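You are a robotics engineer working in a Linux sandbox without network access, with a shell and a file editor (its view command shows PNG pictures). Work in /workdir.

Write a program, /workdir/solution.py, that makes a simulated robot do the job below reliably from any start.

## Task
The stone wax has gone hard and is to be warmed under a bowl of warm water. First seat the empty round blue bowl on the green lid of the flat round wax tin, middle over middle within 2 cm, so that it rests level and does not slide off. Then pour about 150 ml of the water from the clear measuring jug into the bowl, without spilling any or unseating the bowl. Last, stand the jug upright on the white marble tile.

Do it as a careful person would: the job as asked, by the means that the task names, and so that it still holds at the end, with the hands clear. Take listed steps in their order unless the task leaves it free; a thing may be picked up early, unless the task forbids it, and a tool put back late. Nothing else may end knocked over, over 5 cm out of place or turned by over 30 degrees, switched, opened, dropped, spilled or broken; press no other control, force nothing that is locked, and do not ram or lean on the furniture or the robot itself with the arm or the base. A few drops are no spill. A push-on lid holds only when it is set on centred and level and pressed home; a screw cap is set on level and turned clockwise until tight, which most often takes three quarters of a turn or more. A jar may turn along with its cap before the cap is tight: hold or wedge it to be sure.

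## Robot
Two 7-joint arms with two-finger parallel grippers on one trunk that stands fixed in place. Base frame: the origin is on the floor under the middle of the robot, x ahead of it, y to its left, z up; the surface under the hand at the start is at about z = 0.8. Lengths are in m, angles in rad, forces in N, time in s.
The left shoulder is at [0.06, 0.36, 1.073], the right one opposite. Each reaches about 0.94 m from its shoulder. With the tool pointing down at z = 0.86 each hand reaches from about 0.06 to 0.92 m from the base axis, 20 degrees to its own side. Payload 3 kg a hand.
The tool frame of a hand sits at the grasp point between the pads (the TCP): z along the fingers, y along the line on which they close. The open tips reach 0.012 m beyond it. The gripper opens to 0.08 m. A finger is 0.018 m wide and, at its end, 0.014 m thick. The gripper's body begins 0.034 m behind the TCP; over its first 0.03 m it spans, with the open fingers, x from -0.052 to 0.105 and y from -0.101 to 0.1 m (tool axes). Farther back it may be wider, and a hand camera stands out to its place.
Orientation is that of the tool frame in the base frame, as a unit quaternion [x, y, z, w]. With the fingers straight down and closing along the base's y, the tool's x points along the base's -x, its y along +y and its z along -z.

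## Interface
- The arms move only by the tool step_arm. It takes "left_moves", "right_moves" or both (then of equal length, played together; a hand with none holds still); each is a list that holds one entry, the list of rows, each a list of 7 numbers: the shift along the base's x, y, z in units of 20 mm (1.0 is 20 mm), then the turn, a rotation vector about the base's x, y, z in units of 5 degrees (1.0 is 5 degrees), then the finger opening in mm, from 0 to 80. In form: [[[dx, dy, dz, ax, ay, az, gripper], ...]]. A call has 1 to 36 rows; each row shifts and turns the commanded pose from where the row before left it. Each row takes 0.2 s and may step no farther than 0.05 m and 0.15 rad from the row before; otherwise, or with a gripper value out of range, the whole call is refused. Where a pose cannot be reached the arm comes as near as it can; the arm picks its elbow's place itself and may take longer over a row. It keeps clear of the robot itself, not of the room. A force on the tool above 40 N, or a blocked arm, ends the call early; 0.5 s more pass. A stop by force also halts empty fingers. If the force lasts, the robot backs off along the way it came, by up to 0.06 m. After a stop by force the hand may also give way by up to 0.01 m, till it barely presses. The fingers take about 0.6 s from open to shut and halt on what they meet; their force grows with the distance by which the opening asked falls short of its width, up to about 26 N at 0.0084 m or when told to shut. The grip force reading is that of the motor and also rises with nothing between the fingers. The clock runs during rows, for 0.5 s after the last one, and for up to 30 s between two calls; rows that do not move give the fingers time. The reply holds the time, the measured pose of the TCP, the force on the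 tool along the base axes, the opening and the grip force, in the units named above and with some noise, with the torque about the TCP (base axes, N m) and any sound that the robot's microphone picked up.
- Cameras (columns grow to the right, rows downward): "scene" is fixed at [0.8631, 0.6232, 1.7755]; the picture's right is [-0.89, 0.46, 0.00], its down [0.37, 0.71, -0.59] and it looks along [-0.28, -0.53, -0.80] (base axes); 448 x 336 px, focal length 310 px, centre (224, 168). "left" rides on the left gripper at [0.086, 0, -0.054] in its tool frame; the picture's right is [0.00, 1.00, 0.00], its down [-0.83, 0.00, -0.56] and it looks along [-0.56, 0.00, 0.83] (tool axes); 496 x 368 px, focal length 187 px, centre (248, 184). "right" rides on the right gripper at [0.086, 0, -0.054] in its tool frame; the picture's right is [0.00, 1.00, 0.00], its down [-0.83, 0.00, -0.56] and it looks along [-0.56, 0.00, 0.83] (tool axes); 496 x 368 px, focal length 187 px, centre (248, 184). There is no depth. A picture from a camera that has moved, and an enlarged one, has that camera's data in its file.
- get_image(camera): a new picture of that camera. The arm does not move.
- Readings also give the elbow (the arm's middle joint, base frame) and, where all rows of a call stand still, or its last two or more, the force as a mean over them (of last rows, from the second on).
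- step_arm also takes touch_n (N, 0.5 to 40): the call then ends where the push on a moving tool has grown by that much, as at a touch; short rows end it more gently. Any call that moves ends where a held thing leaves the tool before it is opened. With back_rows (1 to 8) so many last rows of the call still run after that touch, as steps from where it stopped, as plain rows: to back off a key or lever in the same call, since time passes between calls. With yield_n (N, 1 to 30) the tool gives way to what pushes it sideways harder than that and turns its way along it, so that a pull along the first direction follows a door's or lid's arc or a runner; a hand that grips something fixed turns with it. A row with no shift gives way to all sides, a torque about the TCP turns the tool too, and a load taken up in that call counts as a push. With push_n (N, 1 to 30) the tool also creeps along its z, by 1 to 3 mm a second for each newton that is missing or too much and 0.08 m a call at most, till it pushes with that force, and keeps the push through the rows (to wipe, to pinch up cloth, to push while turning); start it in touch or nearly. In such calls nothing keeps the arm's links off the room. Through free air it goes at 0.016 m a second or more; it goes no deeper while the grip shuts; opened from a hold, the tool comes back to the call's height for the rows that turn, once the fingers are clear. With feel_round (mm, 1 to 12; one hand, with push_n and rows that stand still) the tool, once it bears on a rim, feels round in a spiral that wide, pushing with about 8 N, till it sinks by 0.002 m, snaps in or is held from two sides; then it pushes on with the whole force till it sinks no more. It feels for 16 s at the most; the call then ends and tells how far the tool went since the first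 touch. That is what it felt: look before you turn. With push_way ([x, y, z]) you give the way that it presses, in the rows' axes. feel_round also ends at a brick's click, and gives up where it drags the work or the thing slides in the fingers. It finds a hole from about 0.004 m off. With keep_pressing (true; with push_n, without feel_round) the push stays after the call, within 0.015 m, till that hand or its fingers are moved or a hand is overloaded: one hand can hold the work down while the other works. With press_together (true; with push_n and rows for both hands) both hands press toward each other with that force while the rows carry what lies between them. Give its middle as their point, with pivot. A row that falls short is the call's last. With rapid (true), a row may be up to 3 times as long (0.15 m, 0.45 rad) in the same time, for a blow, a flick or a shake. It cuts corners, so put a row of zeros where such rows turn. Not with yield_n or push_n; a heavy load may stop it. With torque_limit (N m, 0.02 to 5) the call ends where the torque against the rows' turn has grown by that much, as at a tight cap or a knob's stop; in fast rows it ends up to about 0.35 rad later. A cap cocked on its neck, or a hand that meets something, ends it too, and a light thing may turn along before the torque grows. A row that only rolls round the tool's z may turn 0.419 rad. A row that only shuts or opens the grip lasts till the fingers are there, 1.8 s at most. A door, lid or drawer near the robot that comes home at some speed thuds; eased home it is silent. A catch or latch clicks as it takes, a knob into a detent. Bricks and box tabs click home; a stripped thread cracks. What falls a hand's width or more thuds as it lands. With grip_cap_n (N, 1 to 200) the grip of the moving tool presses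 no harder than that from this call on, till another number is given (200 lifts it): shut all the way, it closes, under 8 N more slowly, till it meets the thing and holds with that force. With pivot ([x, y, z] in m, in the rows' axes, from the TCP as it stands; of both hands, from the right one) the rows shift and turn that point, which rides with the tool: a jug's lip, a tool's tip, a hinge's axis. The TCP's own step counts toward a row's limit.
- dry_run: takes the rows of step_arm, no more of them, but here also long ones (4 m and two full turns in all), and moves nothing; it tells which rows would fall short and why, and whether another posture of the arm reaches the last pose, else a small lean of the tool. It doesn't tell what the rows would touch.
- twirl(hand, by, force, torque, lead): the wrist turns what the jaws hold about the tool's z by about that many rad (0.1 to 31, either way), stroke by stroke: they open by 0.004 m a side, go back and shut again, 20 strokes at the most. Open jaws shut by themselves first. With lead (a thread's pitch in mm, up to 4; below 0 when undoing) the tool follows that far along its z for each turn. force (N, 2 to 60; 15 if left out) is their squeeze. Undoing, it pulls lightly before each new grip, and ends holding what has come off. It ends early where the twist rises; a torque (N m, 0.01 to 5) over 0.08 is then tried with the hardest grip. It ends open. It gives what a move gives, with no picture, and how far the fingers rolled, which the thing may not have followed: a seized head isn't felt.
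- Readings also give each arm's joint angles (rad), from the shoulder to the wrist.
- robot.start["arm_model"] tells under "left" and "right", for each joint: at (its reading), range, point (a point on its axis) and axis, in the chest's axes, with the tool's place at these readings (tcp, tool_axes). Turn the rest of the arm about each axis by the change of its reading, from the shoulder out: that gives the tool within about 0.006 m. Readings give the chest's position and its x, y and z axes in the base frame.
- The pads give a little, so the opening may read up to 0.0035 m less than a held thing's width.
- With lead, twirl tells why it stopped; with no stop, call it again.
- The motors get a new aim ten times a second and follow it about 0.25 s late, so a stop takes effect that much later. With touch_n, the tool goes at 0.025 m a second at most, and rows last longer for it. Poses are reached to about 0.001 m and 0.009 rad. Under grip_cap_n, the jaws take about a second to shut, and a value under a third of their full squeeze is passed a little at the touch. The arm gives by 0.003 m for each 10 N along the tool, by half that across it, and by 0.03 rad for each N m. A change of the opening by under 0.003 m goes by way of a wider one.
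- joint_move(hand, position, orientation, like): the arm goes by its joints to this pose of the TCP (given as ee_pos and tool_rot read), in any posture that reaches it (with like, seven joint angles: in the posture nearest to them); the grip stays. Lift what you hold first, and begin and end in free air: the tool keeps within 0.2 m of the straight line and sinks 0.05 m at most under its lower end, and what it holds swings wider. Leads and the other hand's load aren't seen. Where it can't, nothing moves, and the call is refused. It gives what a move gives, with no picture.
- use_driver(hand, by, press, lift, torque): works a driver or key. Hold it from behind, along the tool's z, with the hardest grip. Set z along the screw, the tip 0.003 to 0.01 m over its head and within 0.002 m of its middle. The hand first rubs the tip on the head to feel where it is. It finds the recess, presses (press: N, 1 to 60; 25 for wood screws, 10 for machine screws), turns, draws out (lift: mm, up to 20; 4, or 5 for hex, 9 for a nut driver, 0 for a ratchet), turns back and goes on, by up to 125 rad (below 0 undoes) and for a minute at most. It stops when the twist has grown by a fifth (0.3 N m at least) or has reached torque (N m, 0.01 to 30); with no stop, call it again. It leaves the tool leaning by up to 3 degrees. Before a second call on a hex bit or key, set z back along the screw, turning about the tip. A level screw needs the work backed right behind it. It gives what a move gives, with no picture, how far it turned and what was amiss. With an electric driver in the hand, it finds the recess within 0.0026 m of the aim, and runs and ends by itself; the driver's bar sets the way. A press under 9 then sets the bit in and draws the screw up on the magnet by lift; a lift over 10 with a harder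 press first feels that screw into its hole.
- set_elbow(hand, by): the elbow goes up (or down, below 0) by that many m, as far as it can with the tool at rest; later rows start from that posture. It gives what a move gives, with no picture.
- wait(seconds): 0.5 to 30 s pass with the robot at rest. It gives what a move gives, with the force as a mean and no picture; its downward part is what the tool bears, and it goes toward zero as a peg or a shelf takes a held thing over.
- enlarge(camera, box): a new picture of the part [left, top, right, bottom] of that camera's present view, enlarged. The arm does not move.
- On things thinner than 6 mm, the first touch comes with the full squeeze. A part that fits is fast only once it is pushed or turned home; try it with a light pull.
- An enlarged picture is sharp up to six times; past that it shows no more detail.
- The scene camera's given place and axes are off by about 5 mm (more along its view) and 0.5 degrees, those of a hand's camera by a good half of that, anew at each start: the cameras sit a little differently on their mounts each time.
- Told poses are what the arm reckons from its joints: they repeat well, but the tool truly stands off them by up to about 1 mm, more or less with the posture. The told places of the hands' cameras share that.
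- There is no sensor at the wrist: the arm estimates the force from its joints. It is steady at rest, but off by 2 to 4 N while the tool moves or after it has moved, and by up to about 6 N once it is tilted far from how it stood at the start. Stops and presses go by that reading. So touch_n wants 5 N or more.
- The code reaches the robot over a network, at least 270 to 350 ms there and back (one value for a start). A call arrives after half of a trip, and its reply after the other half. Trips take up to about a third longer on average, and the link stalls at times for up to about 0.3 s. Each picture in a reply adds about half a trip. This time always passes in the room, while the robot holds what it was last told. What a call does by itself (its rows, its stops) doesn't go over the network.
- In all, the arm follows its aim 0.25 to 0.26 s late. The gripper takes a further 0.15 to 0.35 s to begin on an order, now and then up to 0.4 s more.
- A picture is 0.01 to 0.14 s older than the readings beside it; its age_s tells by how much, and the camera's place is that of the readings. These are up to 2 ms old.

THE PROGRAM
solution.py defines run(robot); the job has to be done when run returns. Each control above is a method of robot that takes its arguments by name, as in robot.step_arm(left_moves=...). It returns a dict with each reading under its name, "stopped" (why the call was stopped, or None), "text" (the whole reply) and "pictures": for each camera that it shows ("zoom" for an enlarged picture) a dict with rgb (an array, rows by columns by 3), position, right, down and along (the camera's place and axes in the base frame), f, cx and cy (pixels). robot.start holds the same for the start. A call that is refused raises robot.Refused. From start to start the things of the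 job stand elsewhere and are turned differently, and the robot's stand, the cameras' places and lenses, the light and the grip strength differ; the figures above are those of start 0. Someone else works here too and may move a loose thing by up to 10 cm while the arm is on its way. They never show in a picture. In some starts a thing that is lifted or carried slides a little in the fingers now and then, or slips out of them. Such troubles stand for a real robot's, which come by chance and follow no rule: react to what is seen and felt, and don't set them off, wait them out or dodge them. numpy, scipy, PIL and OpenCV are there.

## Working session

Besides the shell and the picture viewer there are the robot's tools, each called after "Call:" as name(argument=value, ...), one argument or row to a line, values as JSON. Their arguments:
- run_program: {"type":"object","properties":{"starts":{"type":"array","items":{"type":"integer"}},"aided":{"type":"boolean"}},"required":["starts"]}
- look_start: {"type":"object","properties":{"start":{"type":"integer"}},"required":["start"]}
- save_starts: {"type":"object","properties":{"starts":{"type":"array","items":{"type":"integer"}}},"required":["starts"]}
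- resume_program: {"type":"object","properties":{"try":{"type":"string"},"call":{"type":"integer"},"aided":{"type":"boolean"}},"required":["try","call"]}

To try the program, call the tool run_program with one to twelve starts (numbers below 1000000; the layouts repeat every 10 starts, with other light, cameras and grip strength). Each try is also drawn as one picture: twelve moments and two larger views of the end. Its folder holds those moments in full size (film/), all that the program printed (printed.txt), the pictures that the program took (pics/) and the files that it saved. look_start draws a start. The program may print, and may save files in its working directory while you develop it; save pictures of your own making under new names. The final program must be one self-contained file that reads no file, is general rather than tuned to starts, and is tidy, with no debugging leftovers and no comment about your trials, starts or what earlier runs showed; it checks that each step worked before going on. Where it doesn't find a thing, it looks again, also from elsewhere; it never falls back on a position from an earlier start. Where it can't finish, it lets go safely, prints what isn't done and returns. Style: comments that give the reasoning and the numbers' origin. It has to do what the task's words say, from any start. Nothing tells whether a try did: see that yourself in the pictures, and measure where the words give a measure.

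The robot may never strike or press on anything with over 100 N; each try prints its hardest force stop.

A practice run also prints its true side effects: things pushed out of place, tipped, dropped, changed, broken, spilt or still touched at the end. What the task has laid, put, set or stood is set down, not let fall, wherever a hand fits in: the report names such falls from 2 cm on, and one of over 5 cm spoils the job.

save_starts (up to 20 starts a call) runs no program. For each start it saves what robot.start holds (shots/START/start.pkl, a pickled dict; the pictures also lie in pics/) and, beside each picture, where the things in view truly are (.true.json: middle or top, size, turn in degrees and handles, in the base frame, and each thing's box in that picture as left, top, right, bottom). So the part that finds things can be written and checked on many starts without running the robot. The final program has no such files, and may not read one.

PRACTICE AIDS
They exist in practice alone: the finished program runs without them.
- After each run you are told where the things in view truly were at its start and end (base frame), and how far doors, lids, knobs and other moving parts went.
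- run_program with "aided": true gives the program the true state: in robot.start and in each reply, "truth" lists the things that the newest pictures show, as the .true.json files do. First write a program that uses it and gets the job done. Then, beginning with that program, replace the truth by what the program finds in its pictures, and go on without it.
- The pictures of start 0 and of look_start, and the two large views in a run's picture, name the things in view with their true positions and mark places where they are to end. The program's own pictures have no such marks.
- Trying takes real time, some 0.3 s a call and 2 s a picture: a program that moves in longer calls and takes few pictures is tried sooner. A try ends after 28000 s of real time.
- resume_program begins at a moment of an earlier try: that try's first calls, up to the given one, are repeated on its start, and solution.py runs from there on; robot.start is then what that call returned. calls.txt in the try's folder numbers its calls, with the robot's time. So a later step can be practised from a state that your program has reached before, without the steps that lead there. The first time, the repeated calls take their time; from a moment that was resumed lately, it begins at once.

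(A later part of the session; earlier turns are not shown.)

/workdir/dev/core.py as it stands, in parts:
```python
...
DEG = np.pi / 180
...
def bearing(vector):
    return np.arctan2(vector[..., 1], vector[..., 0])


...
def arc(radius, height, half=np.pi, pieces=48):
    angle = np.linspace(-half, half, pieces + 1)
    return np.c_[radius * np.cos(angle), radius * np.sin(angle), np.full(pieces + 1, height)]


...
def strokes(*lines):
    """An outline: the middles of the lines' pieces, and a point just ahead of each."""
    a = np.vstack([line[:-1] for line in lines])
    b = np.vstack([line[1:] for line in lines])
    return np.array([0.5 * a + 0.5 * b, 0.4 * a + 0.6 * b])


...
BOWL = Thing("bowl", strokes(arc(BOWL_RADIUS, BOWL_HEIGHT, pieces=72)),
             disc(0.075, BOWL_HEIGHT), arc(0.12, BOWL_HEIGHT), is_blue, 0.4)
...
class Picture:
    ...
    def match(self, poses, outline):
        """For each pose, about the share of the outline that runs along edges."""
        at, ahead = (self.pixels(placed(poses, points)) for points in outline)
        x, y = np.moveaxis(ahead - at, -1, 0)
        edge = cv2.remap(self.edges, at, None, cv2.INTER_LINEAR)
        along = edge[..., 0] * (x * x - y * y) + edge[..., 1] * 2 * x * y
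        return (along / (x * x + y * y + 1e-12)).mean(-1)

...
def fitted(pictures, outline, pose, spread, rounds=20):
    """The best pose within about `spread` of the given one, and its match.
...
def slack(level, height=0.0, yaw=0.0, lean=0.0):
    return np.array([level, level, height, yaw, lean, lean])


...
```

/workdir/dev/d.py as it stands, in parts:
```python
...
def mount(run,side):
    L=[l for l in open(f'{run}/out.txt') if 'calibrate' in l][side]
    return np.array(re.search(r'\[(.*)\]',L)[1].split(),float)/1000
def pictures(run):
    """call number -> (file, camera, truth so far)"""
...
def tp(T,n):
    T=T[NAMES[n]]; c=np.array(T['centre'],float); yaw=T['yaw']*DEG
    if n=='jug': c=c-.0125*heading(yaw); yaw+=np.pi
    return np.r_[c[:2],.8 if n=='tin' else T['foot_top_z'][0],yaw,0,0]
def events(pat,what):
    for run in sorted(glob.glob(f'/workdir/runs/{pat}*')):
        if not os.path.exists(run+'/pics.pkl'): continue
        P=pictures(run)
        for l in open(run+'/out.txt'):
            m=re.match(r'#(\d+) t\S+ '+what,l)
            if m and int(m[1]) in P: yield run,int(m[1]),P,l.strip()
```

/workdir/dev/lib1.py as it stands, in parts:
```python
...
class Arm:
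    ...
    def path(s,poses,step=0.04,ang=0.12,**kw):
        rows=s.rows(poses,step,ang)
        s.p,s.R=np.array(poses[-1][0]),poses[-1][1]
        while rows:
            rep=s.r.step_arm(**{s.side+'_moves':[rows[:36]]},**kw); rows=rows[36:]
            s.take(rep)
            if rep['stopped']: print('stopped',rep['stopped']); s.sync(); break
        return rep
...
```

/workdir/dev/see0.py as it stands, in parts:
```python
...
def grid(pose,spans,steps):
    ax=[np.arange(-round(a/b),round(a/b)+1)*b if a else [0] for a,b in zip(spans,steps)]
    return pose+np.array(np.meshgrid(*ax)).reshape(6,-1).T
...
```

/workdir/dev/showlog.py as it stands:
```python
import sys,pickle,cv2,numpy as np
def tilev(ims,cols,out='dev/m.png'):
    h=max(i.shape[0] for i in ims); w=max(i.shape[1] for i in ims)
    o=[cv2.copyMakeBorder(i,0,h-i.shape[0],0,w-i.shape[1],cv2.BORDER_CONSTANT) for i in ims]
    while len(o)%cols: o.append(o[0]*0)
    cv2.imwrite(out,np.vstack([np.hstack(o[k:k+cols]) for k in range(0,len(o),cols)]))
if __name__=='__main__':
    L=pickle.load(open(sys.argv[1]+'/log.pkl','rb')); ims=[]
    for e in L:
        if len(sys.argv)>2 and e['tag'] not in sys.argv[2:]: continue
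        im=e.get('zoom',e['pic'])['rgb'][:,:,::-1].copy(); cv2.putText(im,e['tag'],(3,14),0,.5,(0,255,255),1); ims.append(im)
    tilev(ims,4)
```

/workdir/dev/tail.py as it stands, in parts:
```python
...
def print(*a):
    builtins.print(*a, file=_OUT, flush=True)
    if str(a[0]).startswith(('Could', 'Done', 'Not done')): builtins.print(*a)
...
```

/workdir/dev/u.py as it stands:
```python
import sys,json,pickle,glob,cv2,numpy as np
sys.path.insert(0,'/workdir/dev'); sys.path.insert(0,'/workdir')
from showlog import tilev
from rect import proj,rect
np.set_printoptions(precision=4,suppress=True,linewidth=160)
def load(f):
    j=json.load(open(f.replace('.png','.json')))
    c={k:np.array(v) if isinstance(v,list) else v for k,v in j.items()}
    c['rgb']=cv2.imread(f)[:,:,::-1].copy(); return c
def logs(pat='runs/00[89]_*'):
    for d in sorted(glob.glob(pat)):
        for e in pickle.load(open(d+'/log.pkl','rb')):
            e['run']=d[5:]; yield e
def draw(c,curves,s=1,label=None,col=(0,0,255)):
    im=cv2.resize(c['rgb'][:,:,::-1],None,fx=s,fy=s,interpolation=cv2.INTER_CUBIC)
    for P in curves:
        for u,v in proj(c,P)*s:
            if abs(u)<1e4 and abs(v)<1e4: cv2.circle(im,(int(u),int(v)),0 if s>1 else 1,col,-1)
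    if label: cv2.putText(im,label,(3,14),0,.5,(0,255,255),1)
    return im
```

```bash
cd /workdir; cat dev/tail.py; cat dev/build.py; cat dev/d.py; cat dev/ed.py; ls runs/022_start96; cat runs/022_start96/out.txt | tail -70
```

```text
# ================= debug tail =================
import builtins, time as _time, traceback, pickle
np.set_printoptions(precision=4, suppress=True, linewidth=200)
_OUT = open('out.txt', 'a')
def print(*a):
    builtins.print(*a, file=_OUT, flush=True)
    if str(a[0]).startswith(('Could', 'Done', 'Not done')): builtins.print(*a)
TRUTH = {}; PICS = []
NAMES = {'bowl': 'water bowl', 'tin': 'wax tin lid', 'jug': 'measuring jug', 'tile': 'marble floor tile'}
class Spy:
    def __init__(s, robot):
        s._r = robot; s.start = robot.start; s.Refused = robot.Refused; s.n = 0; s.clock = 0; s.note(robot.start)
    def note(s, r):
        s.clock = r.get('clock', s.clock)
        for k, c in (r.get('pictures') or {}).items(): PICS.append((s.n, k, c['position'], {x['name']: x for x in r.get('truth', []) or []}))
        for x in r.get('truth', []) or []:
            old = TRUTH.get(x['name']); TRUTH[x['name']] = x
    def __getattr__(s, name):
        f = getattr(s._r, name)
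        def call(**kw):
            s.n += 1
            r = f(**kw); s.note(r)
            if name == 'step_arm':
                side = 'left' if 'left_moves' in kw else 'right'
                if VERBOSE or r['stopped']:
                    print(f"   #{s.n} t{s.clock:.1f} {side} rows {len(kw[side+'_moves'][0])}", np.array(r[side+'_ee_pos']), 'F', np.round(r[side+'_ft_force'], 1), 'w', r[side+'_width'], 'q7', r[side+'_joint angles'][6] if side+'_joint angles' in r else '', (r['stopped'] or '')[:90])
            if name == 'dry_run' and 'every row is in reach' not in r['text']: print('   dry', r['text'][23:110])
            return r
        return call
def true_pose(n):
    T = TRUTH.get(NAMES[n])
    if T is None: return None
    c = np.array(T['centre'], float); yaw = T['yaw'] * DEG
    if n == 'jug': c = c - .0125 * heading(yaw); yaw += np.pi
    return np.r_[c[:2], .8 if n == 'tin' else T['foot_top_z'][0], yaw, T['tilt']]
def err(n, p):
    if p is None: return 'None'
    t = true_pose(n)
    if t is None: return str(p)
    return f"{p[:3]} lean {np.hypot(*p[4:])/DEG:.1f} | err mm {np.round((p[:3]-t[:3])*1000,1)} yaw {wrapped(p[3]-t[3])/DEG:.0f} true tilt {t[4]}"
LAST = {}
_fitted = fitted
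def fitted(*a, **k):
    r = _fitted(*a, **k); LAST['m'] = r[1]; LAST['p'] = r[0]; return r
_search = search
def search(picture, thing, *a):
    r = _search(picture, thing, *a)
    LAST['m'] = -1 if r is None else picture.match(r[None], thing.outline)[0]
    return r
def watch(cls, name, show=None):
    f = getattr(cls, name)
    def g(self, *a, **k):
        if show is None: print(f'#{SPY.n} t{SPY.clock:.1f} > {name}', getattr(self, 'name', ''))
        r = f(self, *a, **k)
        if show: print(f'#{SPY.n} t{SPY.clock:.1f} {name}', show(self, a, r), f"(m {LAST.get('m',0):.2f})")
        return r
    g.__name__ = name; setattr(cls, name, g)
def W(cls, name, show=None):
    if hasattr(cls, name): watch(cls, name, show)
for n in ('find_the_things', 'seat_the_bowl', 'take_bowl', 'pour_the_water', 'take_jug', 'stand_the_jug', 'make_room','set_jug_down'): W(Job, n)
for n in ('let_go', 'release', 'pinch'): W(Hand, n)
W(Hand, 'calibrate', lambda s, a, r: r * 1000)
W(Job, 'glance', lambda s, a, r: f'{a[0].name} {a[1].name} ' + err(a[1].name, r))
W(Job, 'survey', lambda s, a, r: '; '.join(t.name + ' ' + err(t.name, s.known[t.name]) for t in a[1:]))
W(Job, 'measure_bowl', lambda s, a, r: err('bowl', r))
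W(Job, 'measure_tin', lambda s, a, r: err('tin', r))
W(Job, 'tin_stays', lambda s, a, r: f'{r} ' + err('tin', LAST['p']))
W(Job, 'place_on_tile', lambda s, a, r: f'{r[:2]} off {s.off_tile_middle(r):.3f}')
W(Job, 'held_bowl', lambda s, a, r: f'pinch {r} ' + err('bowl', chained(s.left.pose, inverse(r))))
W(Job, 'measure_jug', lambda s, a, r: err('jug', r) + f' level {s.level:.3f}')
W(Job, 'water_in_hand', lambda s, a, r: r)
W(Job, 'follow_slide', lambda s, a, r: f'grip {s.jug_grip} ' + err('jug', chained(s.right.pose, inverse(s.jug_grip))))
W(Job, 'pool', lambda s, a, r: f"{r:.0f} ml; jug tilt told {np.hypot(*chained(s.right.pose, inverse(s.jug_grip))[4:])/DEG:.1f} true {TRUTH.get('measuring jug',{}).get('tilt')} centre err {np.round(1000*(placed(chained(s.right.pose, inverse(s.jug_grip)), np.array([-.0125,0,.072]))[0]-TRUTH.get('measuring jug',{}).get('centre',[0,0,0])),0)}")
_run = run
def run(robot):
    global SPY
    SPY = Spy(robot); t = _time.process_time()
    try:
        HOOK(SPY)
    except Exception:
        print(traceback.format_exc()); builtins.print(traceback.format_exc()[-400:])
    pickle.dump(PICS, open('pics.pkl', 'wb'))
    print('end t', SPY.clock, 'cpu', _time.process_time() - t)
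HOOK = _run
VERBOSE = True
import sys
s=open('/workdir/dev/core.py').read()+open('/workdir/dev/tail.py').read()
for f in sys.argv[1:]: s+='\n'+open('/workdir/dev/'+f+'.py').read()
open('/workdir/solution.py','w').write(s)
compile(s,'solution.py','exec')
import sys; sys.path.insert(0,'/workdir/dev')
from u import *; import core; from core import *
import re,os
NAMES = {'bowl': 'water bowl', 'tin': 'wax tin lid', 'jug': 'measuring jug', 'tile': 'marble floor tile'}
def mount(run,side):
    L=[l for l in open(f'{run}/out.txt') if 'calibrate' in l][side]
    return np.array(re.search(r'\[(.*)\]',L)[1].split(),float)/1000
def pictures(run):
    """call number -> (file, camera, truth so far)"""
    P=[p for p in pickle.load(open(run+'/pics.pkl','rb')) if p[0]>0]
    F=[f for f in sorted(glob.glob(run+'/pics/*.png')) if not os.path.basename(f).startswith('000')]
    T={}; out={}
    assert len(P)==len(F),(len(P),len(F))
    for (n,k,pos,t),f in zip(P,F):
        T.update(t); out[n]=(f,k,dict(T))
    return out
def tp(T,n):
    T=T[NAMES[n]]; c=np.array(T['centre'],float); yaw=T['yaw']*DEG
    if n=='jug': c=c-.0125*heading(yaw); yaw+=np.pi
    return np.r_[c[:2],.8 if n=='tin' else T['foot_top_z'][0],yaw,0,0]
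def events(pat,what):
    for run in sorted(glob.glob(f'/workdir/runs/{pat}*')):
        if not os.path.exists(run+'/pics.pkl'): continue
        P=pictures(run)
        for l in open(run+'/out.txt'):
            m=re.match(r'#(\d+) t\S+ '+what,l)
            if m and int(m[1]) in P: yield run,int(m[1]),P,l.strip()
class Ed:
    def __init__(s,f='/workdir/dev/core.py'): s.f=f; s.s=open(f).read()
    def rep(s,a,b):
        assert s.s.count(a)==1,(s.s.count(a),a)
        s.s=s.s.replace(a,b)
    def between(s,a,b,new):
        assert s.s.count(a)==1,(s.s.count(a),a)
        i=s.s.index(a); j=s.s.index(b,i+1); s.s=s.s[:i]+new+s.s[j:]
    def save(s): open(s.f,'w').write(s.s)
calls.txt
film
film.png
out.txt
pics
pics.pkl
printed.txt
solution.py
   #47 t79.8 right rows 22 [ 0.7815 -0.2846  0.9452] F [ 1.8 -0.6 -3.4] w 0.0037 q7 0.278 
#49 t79.8 water_in_hand [-0.0008  0.0508 -0.0756] (m 0.74)
#50 t79.8 glance left bowl [ 0.7332 -0.0008  0.832 ] lean 0.0 | err mm [1.2 0.2 1. ] yaw 146 true tilt 0.0 (m 0.77)
#51 t79.8 measure_bowl [ 0.7354 -0.0018  0.832 ] lean 0.0 | err mm [ 3.4 -0.8  1. ] yaw 36 true tilt 0.0 (m 0.86)
#52 t79.8 pool 4 ml; jug tilt told 0.0 true 1 centre err [ 1.  3. -0.] (m 0.86)
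   #53 t89.8 right rows 28 [ 0.8213 -0.111   1.0443] F [ 1.9 -2.5 -4.9] w 0.0037 q7 0.454 
   #54 t93.5 right rows 14 [ 0.8009 -0.0937  1.0521] F [ 0.9 -1.4 -7.8] w 0.0037 q7 0.75 
   #56 t98.7 right rows 6 [ 0.8216 -0.1113  1.0441] F [ 0.5 -1.9 -3.4] w 0.0037 q7 0.463 
#58 t100.1 pool 0 ml; jug tilt told 49.9 true 50 centre err [ 1.  3. -2.] (m 0.82)
Could not pour the water: the jug did not pour as its tilt foretold.
#58 t100.1 > let_go left
   #59 t102.3 left rows 3 [0.6516 0.2265 1.1587] F [ 1.  -0.5  3.4] w 0.08 q7 -1.096 
#59 t102.3 > let_go right
   #60 t108.4 right rows 25 [ 0.7705 -0.2408  0.9634] F [ 1.1  0.7 -3.2] w 0.0037 q7 0.344 
   #61 t114.4 right rows 25 [ 0.5886 -0.5274  0.9448] F [ 1.3  0.8 -4.2] w 0.0037 q7 -0.239 
   #62 t117.2 right rows 26 [ 0.5885 -0.5282  0.9174] F [ 0.2  1.1 -2.7] w 0.0037 q7 -0.265 stopped in row 10 (right hand): the force on the tool changed by as much as was asked; the
   #63 t118.6 right rows 19 [ 0.589  -0.5285  0.9167] F [ 1.1  0.2 -2.1] w 0.0037 q7 -0.274 stopped in row 2 (right hand): the force on the tool changed by as much as was asked; the 
#63 t118.6 > release right
   #64 t120.4 right rows 2 [ 0.5884 -0.5276  0.9167] F [1.5 0.  0.4] w 0.0298 q7 -0.262 
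   #65 t122.7 right rows 7 [ 0.5879 -0.5322  0.9862] F [ 2.5 -1.6 -0.7] w 0.0298 q7 -0.232 
   #66 t124.4 right rows 4 [ 0.5877 -0.5323  1.015 ] F [ 2.  -0.7 -1.7] w 0.0298 q7 -0.22 
#66 t124.4 > pour_the_water 
   #68 t126.3 left rows 3 [0.6536 0.2234 1.1587] F [-0.1 -0.1  1. ] w 0.08 q7 -1.091 
#68 t126.3 > take_jug 
   #70 t128.5 right rows 5 [ 0.5963 -0.4695  1.0961] F [ 1.6 -3.1 -1.8] w 0.0298 q7 0.002 
#71 t128.5 glance right jug [ 0.5952 -0.4738  0.8   ] lean 0.0 | err mm [-2.3  1.5  0. ] yaw 57 true tilt 0.0 (m 0.53)
#72 t128.5 measure_jug [ 0.5956 -0.4732  0.8   ] lean 0.0 | err mm [-1.9  2.2  0. ] yaw 1 true tilt 0.0 level 0.030 (m 0.57)
   #74 t132.4 right rows 6 [ 0.5877 -0.5329  0.9843] F [ 0.8 -2.4 -0.2] w 0.0298 q7 -0.267 
#75 t132.4 glance right jug [ 0.5934 -0.4754  0.8   ] lean 0.0 | err mm [-4.2 -0.   0. ] yaw 99 true tilt 0.0 (m 0.53)
#75 t132.4 > pinch right
   #76 t134.6 right rows 3 [ 0.5879 -0.5314  0.9695] F [ 1.9 -2.6 -0.4] w 0.0298 q7 -0.271 
   #77 t138.3 right rows 14 [ 0.5873 -0.5285  0.9154] F [ 0.2 -1.6  0.3] w 0.0298 q7 -0.295 
   #78 t140.0 right rows 2 [ 0.5876 -0.5287  0.9157] F [-0.5 -2.8  1.9] w 0.0034 q7 -0.304 
#80 t140.0 water_in_hand [-0.0025  0.0514 -0.0886] (m 0.66)
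   #81 t142.9 right rows 4 [ 0.588  -0.5287  0.9448] F [-0.2  0.6 -2.9] w 0.0032 q7 -0.272 
   #82 t148.2 right rows 22 [ 0.7838 -0.2864  0.9446] F [ 2.5 -1.3 -4.2] w 0.0032 q7 0.278 
#84 t148.2 water_in_hand [-0.0007  0.0505 -0.0898] (m 0.70)
#85 t148.2 glance left bowl [ 0.733  -0.0002  0.832 ] lean 0.0 | err mm [1.  0.8 1. ] yaw 146 true tilt 0.0 (m 0.76)
#86 t148.2 measure_bowl [ 0.735  -0.0011  0.832 ] lean 0.0 | err mm [ 3.  -0.1  1. ] yaw 36 true tilt 0.0 (m 0.86)
#87 t148.2 pool 113 ml; jug tilt told 0.0 true 1 centre err [ 0.  2. -0.] (m 0.83)
   #88 t158.3 right rows 29 [ 0.8163 -0.1032  1.0465] F [ 0.1 -2.8 -4.1] w 0.0032 q7 0.555 
   #89 t161.4 right rows 11 [ 0.7992 -0.0896  1.0521] F [ 1.2 -2.  -5.4] w 0.0032 q7 0.775 
   #91 t166.4 right rows 6 [ 0.8163 -0.1033  1.0468] F [-0.5 -1.2 -3.7] w 0.0032 q7 0.565 
#93 t167.7 pool 147 ml; jug tilt told 55.1 true 56 centre err [-1.  1. -2.] (m 0.84)
   #94 t175.1 right rows 29 [ 0.7836 -0.2867  0.9468] F [ 1.9  0.1 -3. ] w 0.0032 q7 0.288 
#94 t175.1 > stand_the_jug 
   dry hort: row 2, 3 (row 2: the arm is stretched; short by 0.016 m and 0.14 rad; no clear po
   dry hort: row 2, 3 (row 2: the arm is stretched; short by 0.012 m and 0.087 rad; another po
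#97 t175.1 place_on_tile [ 0.9108 -0.2025] off 0.025 (m 0.84)
   #98 t177.9 right rows 3 [ 0.7835 -0.2866  0.9466] F [ 1.8 -0.3 -2.8] w 0.0032 q7 0.288 
   #99 t183.0 right rows 20 [ 0.8555 -0.2115  0.9459] F [ 2.3 -0.6 -3.3] w 0.0032 q7 1.515 
#100 t183.0 glance right tile [ 0.9342 -0.1995  0.8   ] lean 0.0 | err mm [-1.8 -0.5  0. ] yaw 1 true tilt 0.0 (m 0.65)
#100 t183.0 > set_jug_down 
   #101 t186.4 right rows 10 [ 0.856  -0.2103  0.9257] F [-0.9 -1.8 -1.6] w 0.0032 q7 1.511 stopped in row 8 (right hand): the force on the tool changed by as much as was asked; the 
   #102 t187.9 right rows 4 [ 0.8558 -0.211   0.9248] F [ 0.7 -2.5 -1.8] w 0.0032 q7 1.51 stopped in row 3 (right hand): the force on the tool changed by as much as was asked; the 
#102 t187.9 > release right
   #103 t189.7 right rows 2 [ 0.856  -0.2111  0.9248] F [-0.3 -1.8 -0.8] w 0.0302 q7 1.513 
   #104 t192.0 right rows 7 [ 0.8516 -0.2119  0.9948] F [ 0.5 -2.2 -2.4] w 0.0302 q7 1.524 
#105 t192.0 glance right jug None (m -1.00)
   dry hort: row 1, 2 (row 1: the arm is stretched; short by 0.058 m and 0.733 rad; no clear p
   dry hort: row 1, 2 (row 1: the arm is stretched; short by 0.052 m and 0.733 rad; no clear p
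   dry hort: row 1, 2 (row 1: the arm is stretched; short by 0.047 m and 0.663 rad; no clear p
   dry hort: row 1, 2 (row 1: the arm is stretched; short by 0.015 m and 0.209 rad; no clear p
   #111 t198.9 right rows 16 [ 0.7817 -0.2604  1.1039] F [ 1.9 -0.5 -1.1] w 0.0302 q7 -0.014 
#112 t198.9 glance right jug [ 0.9112 -0.1994  0.809 ] lean 0.0 | err mm [3.1 1.  0. ] yaw 157 true tilt 0.0 (m 0.69)
#113 t198.9 glance right tile [ 0.9359 -0.2     0.8   ] lean 0.0 | err mm [-0.1 -1.   0. ] yaw -0 true tilt 0.0 (m 0.66)
#113 t198.9 > let_go right
   #114 t201.9 right rows 3 [ 0.7817 -0.2605  1.1042] F [ 1.4 -0.8 -1.8] w 0.0302 q7 -0.014 
Done: the bowl sits on the tin with about 147 ml, the jug on the tile.
end t 201.9 cpu 7.4280752990000005
```

```bash
cd /workdir; cat dev/u.py; cat dev/mont.py; python - <<'E'
import sys; sys.path.insert(0,'dev')
from d import *
P=pictures('runs/022_start96')
for n in (52,58,87,93): print(n,P[n][0])
E
grep -h "pool" runs/022_*/out.txt | cut -c1-110
```

```text
import sys,json,pickle,glob,cv2,numpy as np
sys.path.insert(0,'/workdir/dev'); sys.path.insert(0,'/workdir')
from showlog import tilev
from rect import proj,rect
np.set_printoptions(precision=4,suppress=True,linewidth=160)
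def load(f):
    j=json.load(open(f.replace('.png','.json')))
    c={k:np.array(v) if isinstance(v,list) else v for k,v in j.items()}
    c['rgb']=cv2.imread(f)[:,:,::-1].copy(); return c
def logs(pat='runs/00[89]_*'):
    for d in sorted(glob.glob(pat)):
        for e in pickle.load(open(d+'/log.pkl','rb')):
            e['run']=d[5:]; yield e
def draw(c,curves,s=1,label=None,col=(0,0,255)):
    im=cv2.resize(c['rgb'][:,:,::-1],None,fx=s,fy=s,interpolation=cv2.INTER_CUBIC)
    for P in curves:
        for u,v in proj(c,P)*s:
            if abs(u)<1e4 and abs(v)<1e4: cv2.circle(im,(int(u),int(v)),0 if s>1 else 1,col,-1)
    if label: cv2.putText(im,label,(3,14),0,.5,(0,255,255),1)
    return im
import sys,cv2,numpy as np
out=sys.argv[1]; cols=int(sys.argv[2]); ims=[cv2.imread(f) for f in sys.argv[3:]]
h=max(i.shape[0] for i in ims); w=max(i.shape[1] for i in ims)
o=[]
for f,i in zip(sys.argv[3:],ims):
    i=cv2.copyMakeBorder(i,0,h-i.shape[0],0,w-i.shape[1],cv2.BORDER_CONSTANT); cv2.putText(i,'/'.join(f.split('/')[-3::2]),(3,14),0,0.45,(0,255,255),1); o.append(i)
while len(o)%cols: o.append(o[0]*0)
cv2.imwrite(out,np.vstack([np.hstack(o[k:k+cols]) for k in range(0,len(o),cols)]))
52 runs/022_start96/pics/064_zoom.png
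58 runs/022_start96/pics/072_zoom.png
87 runs/022_start96/pics/108_zoom.png
93 runs/022_start96/pics/116_zoom.png
#52 t80.9 pool 1 ml; jug tilt told 0.0 true 1 centre err [ 1.  3. -1.] (m 0.96)
#58 t101.3 pool 126 ml; jug tilt told 50.3 true 51 centre err [ 0.  1. -4.] (m 0.96)
#63 t112.5 pool 152 ml; jug tilt told 50.3 true 51 centre err [ 0.  1. -3.] (m 0.96)
#52 t74.3 pool 1 ml; jug tilt told 0.0 true 1 centre err [ 1.  4. -1.] (m 0.96)
#58 t94.0 pool 121 ml; jug tilt told 50.3 true 51 centre err [ 1.  1. -3.] (m 0.95)
#63 t105.1 pool 149 ml; jug tilt told 50.3 true 50 centre err [-0.  1. -3.] (m 0.95)
#52 t78.0 pool 1 ml; jug tilt told 0.0 true 1 centre err [ 2.  4. -1.] (m 0.91)
#58 t98.1 pool 123 ml; jug tilt told 50.6 true 51 centre err [ 0.  3. -3.] (m 0.90)
#63 t109.4 pool 147 ml; jug tilt told 50.6 true 51 centre err [ 0.  3. -3.] (m 0.89)
#80 t125.3 pool 1 ml; jug tilt told 0.0 true 1 centre err [0. 3. 0.] (m 0.93)
#86 t145.3 pool 131 ml; jug tilt told 51.0 true 51 centre err [-0.  2. -2.] (m 0.91)
#91 t156.4 pool 149 ml; jug tilt told 51.0 true 51 centre err [-0.  2. -1.] (m 0.91)
#54 t79.7 pool 1 ml; jug tilt told 0.0 true 1 centre err [ 1.  4. -0.] (m 0.93)
#60 t99.2 pool 121 ml; jug tilt told 50.3 true 51 centre err [ 0.  2. -3.] (m 0.93)
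#65 t110.1 pool 149 ml; jug tilt told 50.3 true 51 centre err [-1.  2. -3.] (m 0.93)
#52 t79.8 pool 4 ml; jug tilt told 0.0 true 1 centre err [ 1.  3. -0.] (m 0.86)
#58 t100.1 pool 0 ml; jug tilt told 49.9 true 50 centre err [ 1.  3. -2.] (m 0.82)
#87 t148.2 pool 113 ml; jug tilt told 0.0 true 1 centre err [ 0.  2. -0.] (m 0.83)
#93 t167.7 pool 147 ml; jug tilt told 55.1 true 56 centre err [-1.  1. -2.] (m 0.84)
#52 t78.8 pool 1 ml; jug tilt told 0.0 true 1 centre err [1. 3. 0.] (m 0.95)
#58 t98.0 pool 108 ml; jug tilt told 49.9 true 50 centre err [ 1.  3. -2.] (m 0.94)
#63 t109.2 pool 149 ml; jug tilt told 49.9 true 50 centre err [ 1.  2. -2.] (m 0.94)
#74 t125.2 pool 0 ml; jug tilt told 0.0 true 1 centre err [ 1.  1. -2.] (m 0.93)
#80 t145.0 pool 123 ml; jug tilt told 50.3 true 51 centre err [ 1. -0. -4.] (m 0.92)
#85 t156.1 pool 149 ml; jug tilt told 50.3 true 51 centre err [ 1. -0. -4.] (m 0.92)
#53 t85.9 pool 1 ml; jug tilt told 0.0 true 1 centre err [ 1.  5. -2.] (m 0.93)
#59 t106.0 pool 144 ml; jug tilt told 51.8 true 53 centre err [ 2.  1. -5.] (m 0.91)
```

```bash
cd /workdir; python dev/mont.py /tmp/a.png 2 runs/022_start96/pics/{064,072,108,116}_zoom.png
```

```text
(no output)
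```

View /tmp/a.png

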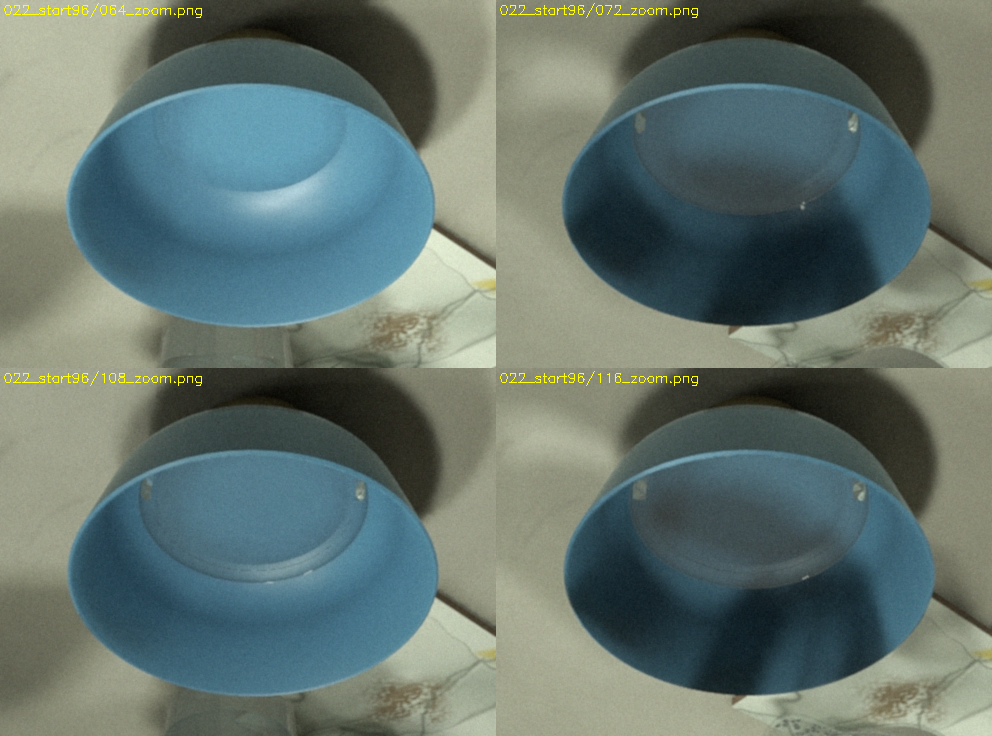

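```bash
cd /workdir; cat > /tmp/pool.py <<'E'
import sys; sys.path.insert(0,'/workdir/dev')
from d import *
import matplotlib; matplotlib.use('Agg'); import matplotlib.pyplot as plt
ev=list(events('02[012]','pool'))
fig,ax=plt.subplots(6,7,figsize=(21,13)); ax=ax.ravel()
k=0
for run,n,P,l in ev:
    f,cam,T=P[n]
    try: pic=Picture(load(f),mount(run,0))
    except Exception as e: print(e); continue
    b=tp(T,'bowl')
    bowl,_=fitted([pic],BOWL.outline,b,slack(.008,.008)); bowl[3]=bearing(bowl[:3]-pic.eye)
    heights, radii, ml = np.transpose([(0.0087, 0.055, 0), (0.0205, 0.0697, 153), (0.036, 0.08, 430)])
    levels=np.arange(.008,.036,.0002)
    marks=np.array([pic.match(bowl[None],strokes(arc(r,z,85*DEG)))[0] for z,r in zip(levels,np.interp(levels,heights,radii))])
    if k<42:
        ax[k].plot(np.interp(levels,heights,ml),marks); ax[k].set_ylim(-.1,1); ax[k].set_title(run[-11:]+' '+' '.join(l.split()[:1]+l.split()[3:4])); ax[k].grid(); k+=1
plt.tight_layout(); plt.savefig('/tmp/a.png',dpi=70); print(len(ev))
E
python /tmp/pool.py
```

```text
Traceback (most recent call last):
  File "/tmp/pool.py", line 3, in <module>
    import matplotlib; matplotlib.use('Agg'); import matplotlib.pyplot as plt
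    ^^^^^^^^^^^^^^^^^
ModuleNotFoundError: No module named 'matplotlib'
```

```bash
cd /workdir; cat > /tmp/pool.py <<'E'
import sys; sys.path.insert(0,'/workdir/dev')
from d import *
ev=list(events('02[012]','pool'))
for run,n,P,l in ev:
    f,cam,T=P[n]
    try: pic=Picture(load(f),mount(run,0))
    except Exception as e: print(e); continue
    b=tp(T,'bowl')
    bowl,_=fitted([pic],BOWL.outline,b,slack(.008,.008)); bowl[3]=bearing(bowl[:3]-pic.eye)
    heights, radii, ml = np.transpose([(0.0087, 0.055, 0), (0.0205, 0.0697, 153), (0.036, 0.08, 430)])
    levels=np.arange(.008,.036,.0002)
    marks=np.array([pic.match(bowl[None],strokes(arc(r,z,85*DEG)))[0] for z,r in zip(levels,np.interp(levels,heights,radii))])
    V=np.interp(levels,heights,ml)
    pk=[i for i in range(len(marks)) if marks[i]>=marks[max(i-2,0):i+3].max()]
    pk=sorted(pk,key=lambda i:-marks[i])[:4]
    print(run[-11:],n,l.split()[3].rjust(4),'|',' '.join(f'{V[i]:4.0f}:{marks[i]:.2f}' for i in pk))
E
python /tmp/pool.py
```

```text
021_start49 95    0 |    0:0.62  276:0.04   74:0.03  158:0.02
021_start49 101   92 |  102:0.79   40:0.18   17:0.09  391:0.03
021_start49 103   91 |  102:0.78   43:0.24    0:0.06  262:0.04
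021_start49 105   91 |  102:0.80   43:0.23    0:0.07  283:0.04
021_start49 107   92 |  102:0.79   43:0.22   19:0.11  359:0.05
021_start49 108   92 |  102:0.80   40:0.22  237:0.06  305:0.03
021_start49 113  142 |  149:0.80   58:0.44   25:0.12  394:0.04
021_start49 115  142 |  149:0.78   58:0.46   22:0.12  426:0.05
021_start49 117  141 |  149:0.80   58:0.43   25:0.14  369:0.04
021_start49 119  140 |  149:0.82   58:0.47   25:0.10  312:0.02
021_start49 120  140 |  149:0.80   58:0.46   25:0.12  384:0.04
021_start49 122  133 |  149:0.90   58:0.64   25:0.55  308:0.03
021_start81 52    0 |    0:0.78  237:0.06  387:0.05  100:0.04
021_start81 58  113 |  123:0.79   53:0.35   14:0.24  226:0.09
021_start81 60  112 |  121:0.80   56:0.36   14:0.20  223:0.08
021_start81 62  112 |  121:0.81   56:0.34   14:0.20  223:0.07
021_start81 64  112 |  121:0.78   56:0.39   14:0.17  226:0.05
021_start81 65  112 |  121:0.81   56:0.38   14:0.24  233:0.05
021_start81 70  151 |  155:0.85   64:0.54   19:0.22  362:0.06
021_start81 72  151 |  155:0.84   64:0.57   19:0.23  426:0.04
021_start81 74  150 |  155:0.86   66:0.56   19:0.24  308:0.07
021_start81 76  151 |  155:0.87   64:0.54   19:0.23  283:0.05
021_start81 77  150 |  155:0.87   66:0.56   19:0.21  387:0.04
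021_start81 79  149 |  147:0.92   56:0.71   19:0.71  426:0.03
022_start90 52    1 |    1:0.73  426:0.04  398:0.03  223:0.03
022_start90 58  126 |  126:0.84   61:0.29   19:0.19  298:0.01
022_start90 63  152 |  152:0.89   66:0.44   25:0.17  355:0.02
022_start92 52    1 |    1:0.69  102:0.07  223:0.03  337:0.03
022_start92 58  121 |  121:0.78   51:0.23   19:0.20  398:0.06
022_start92 63  149 |  149:0.81   64:0.30   22:0.17  359:0.08
022_start93 52    1 |    0:0.58   51:0.05   95:0.03  230:0.03
022_start93 58  123 |  123:0.75   58:0.17   19:0.08  326:0.07
022_start93 63  147 |  147:0.77   64:0.29   22:0.09  326:0.04
022_start94 80    1 |    1:0.64  126:0.03  230:0.02  426:0.02
022_start94 86  131 |  131:0.67   56:0.16   22:0.16  323:0.04
022_start94 91  149 |  149:0.77   64:0.31   25:0.18  409:0.03
022_start95 54    1 |    1:0.62  333:0.06  283:0.02   87:0.02
022_start95 60  121 |  121:0.75   53:0.35   27:0.28  426:0.04
022_start95 65  149 |  149:0.74   66:0.44   30:0.24  369:0.03
022_start96 52    4 |    4:0.47  391:0.03  426:0.02  258:0.02
022_start96 58    0 |  118:0.36   17:0.06   58:0.04  283:0.04
022_start96 87  113 |  113:0.75   22:0.35   58:0.20  176:0.03
022_start96 93  147 |  144:0.47   64:0.19   30:0.09  398:0.03
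022_start97 52    1 |    0:0.74  366:0.05  305:0.04  180:0.03
022_start97 58  108 |  108:0.87   43:0.30   19:0.16  255:0.07
022_start97 63  149 |  147:0.85   58:0.50   25:0.17  323:0.04
022_start98 74    0 |    0:0.59  344:0.05  205:0.03   69:0.02
022_start98 80  123 |  123:0.71   51:0.37   22:0.19  276:0.05
022_start98 85  149 |  149:0.73   61:0.50   27:0.17  283:0.05
022_start99 53    1 |    1:0.63  330:0.03  394:0.03   74:0.03
022_start99 59  144 |  144:0.73   61:0.31   17:0.09  387:0.04
```

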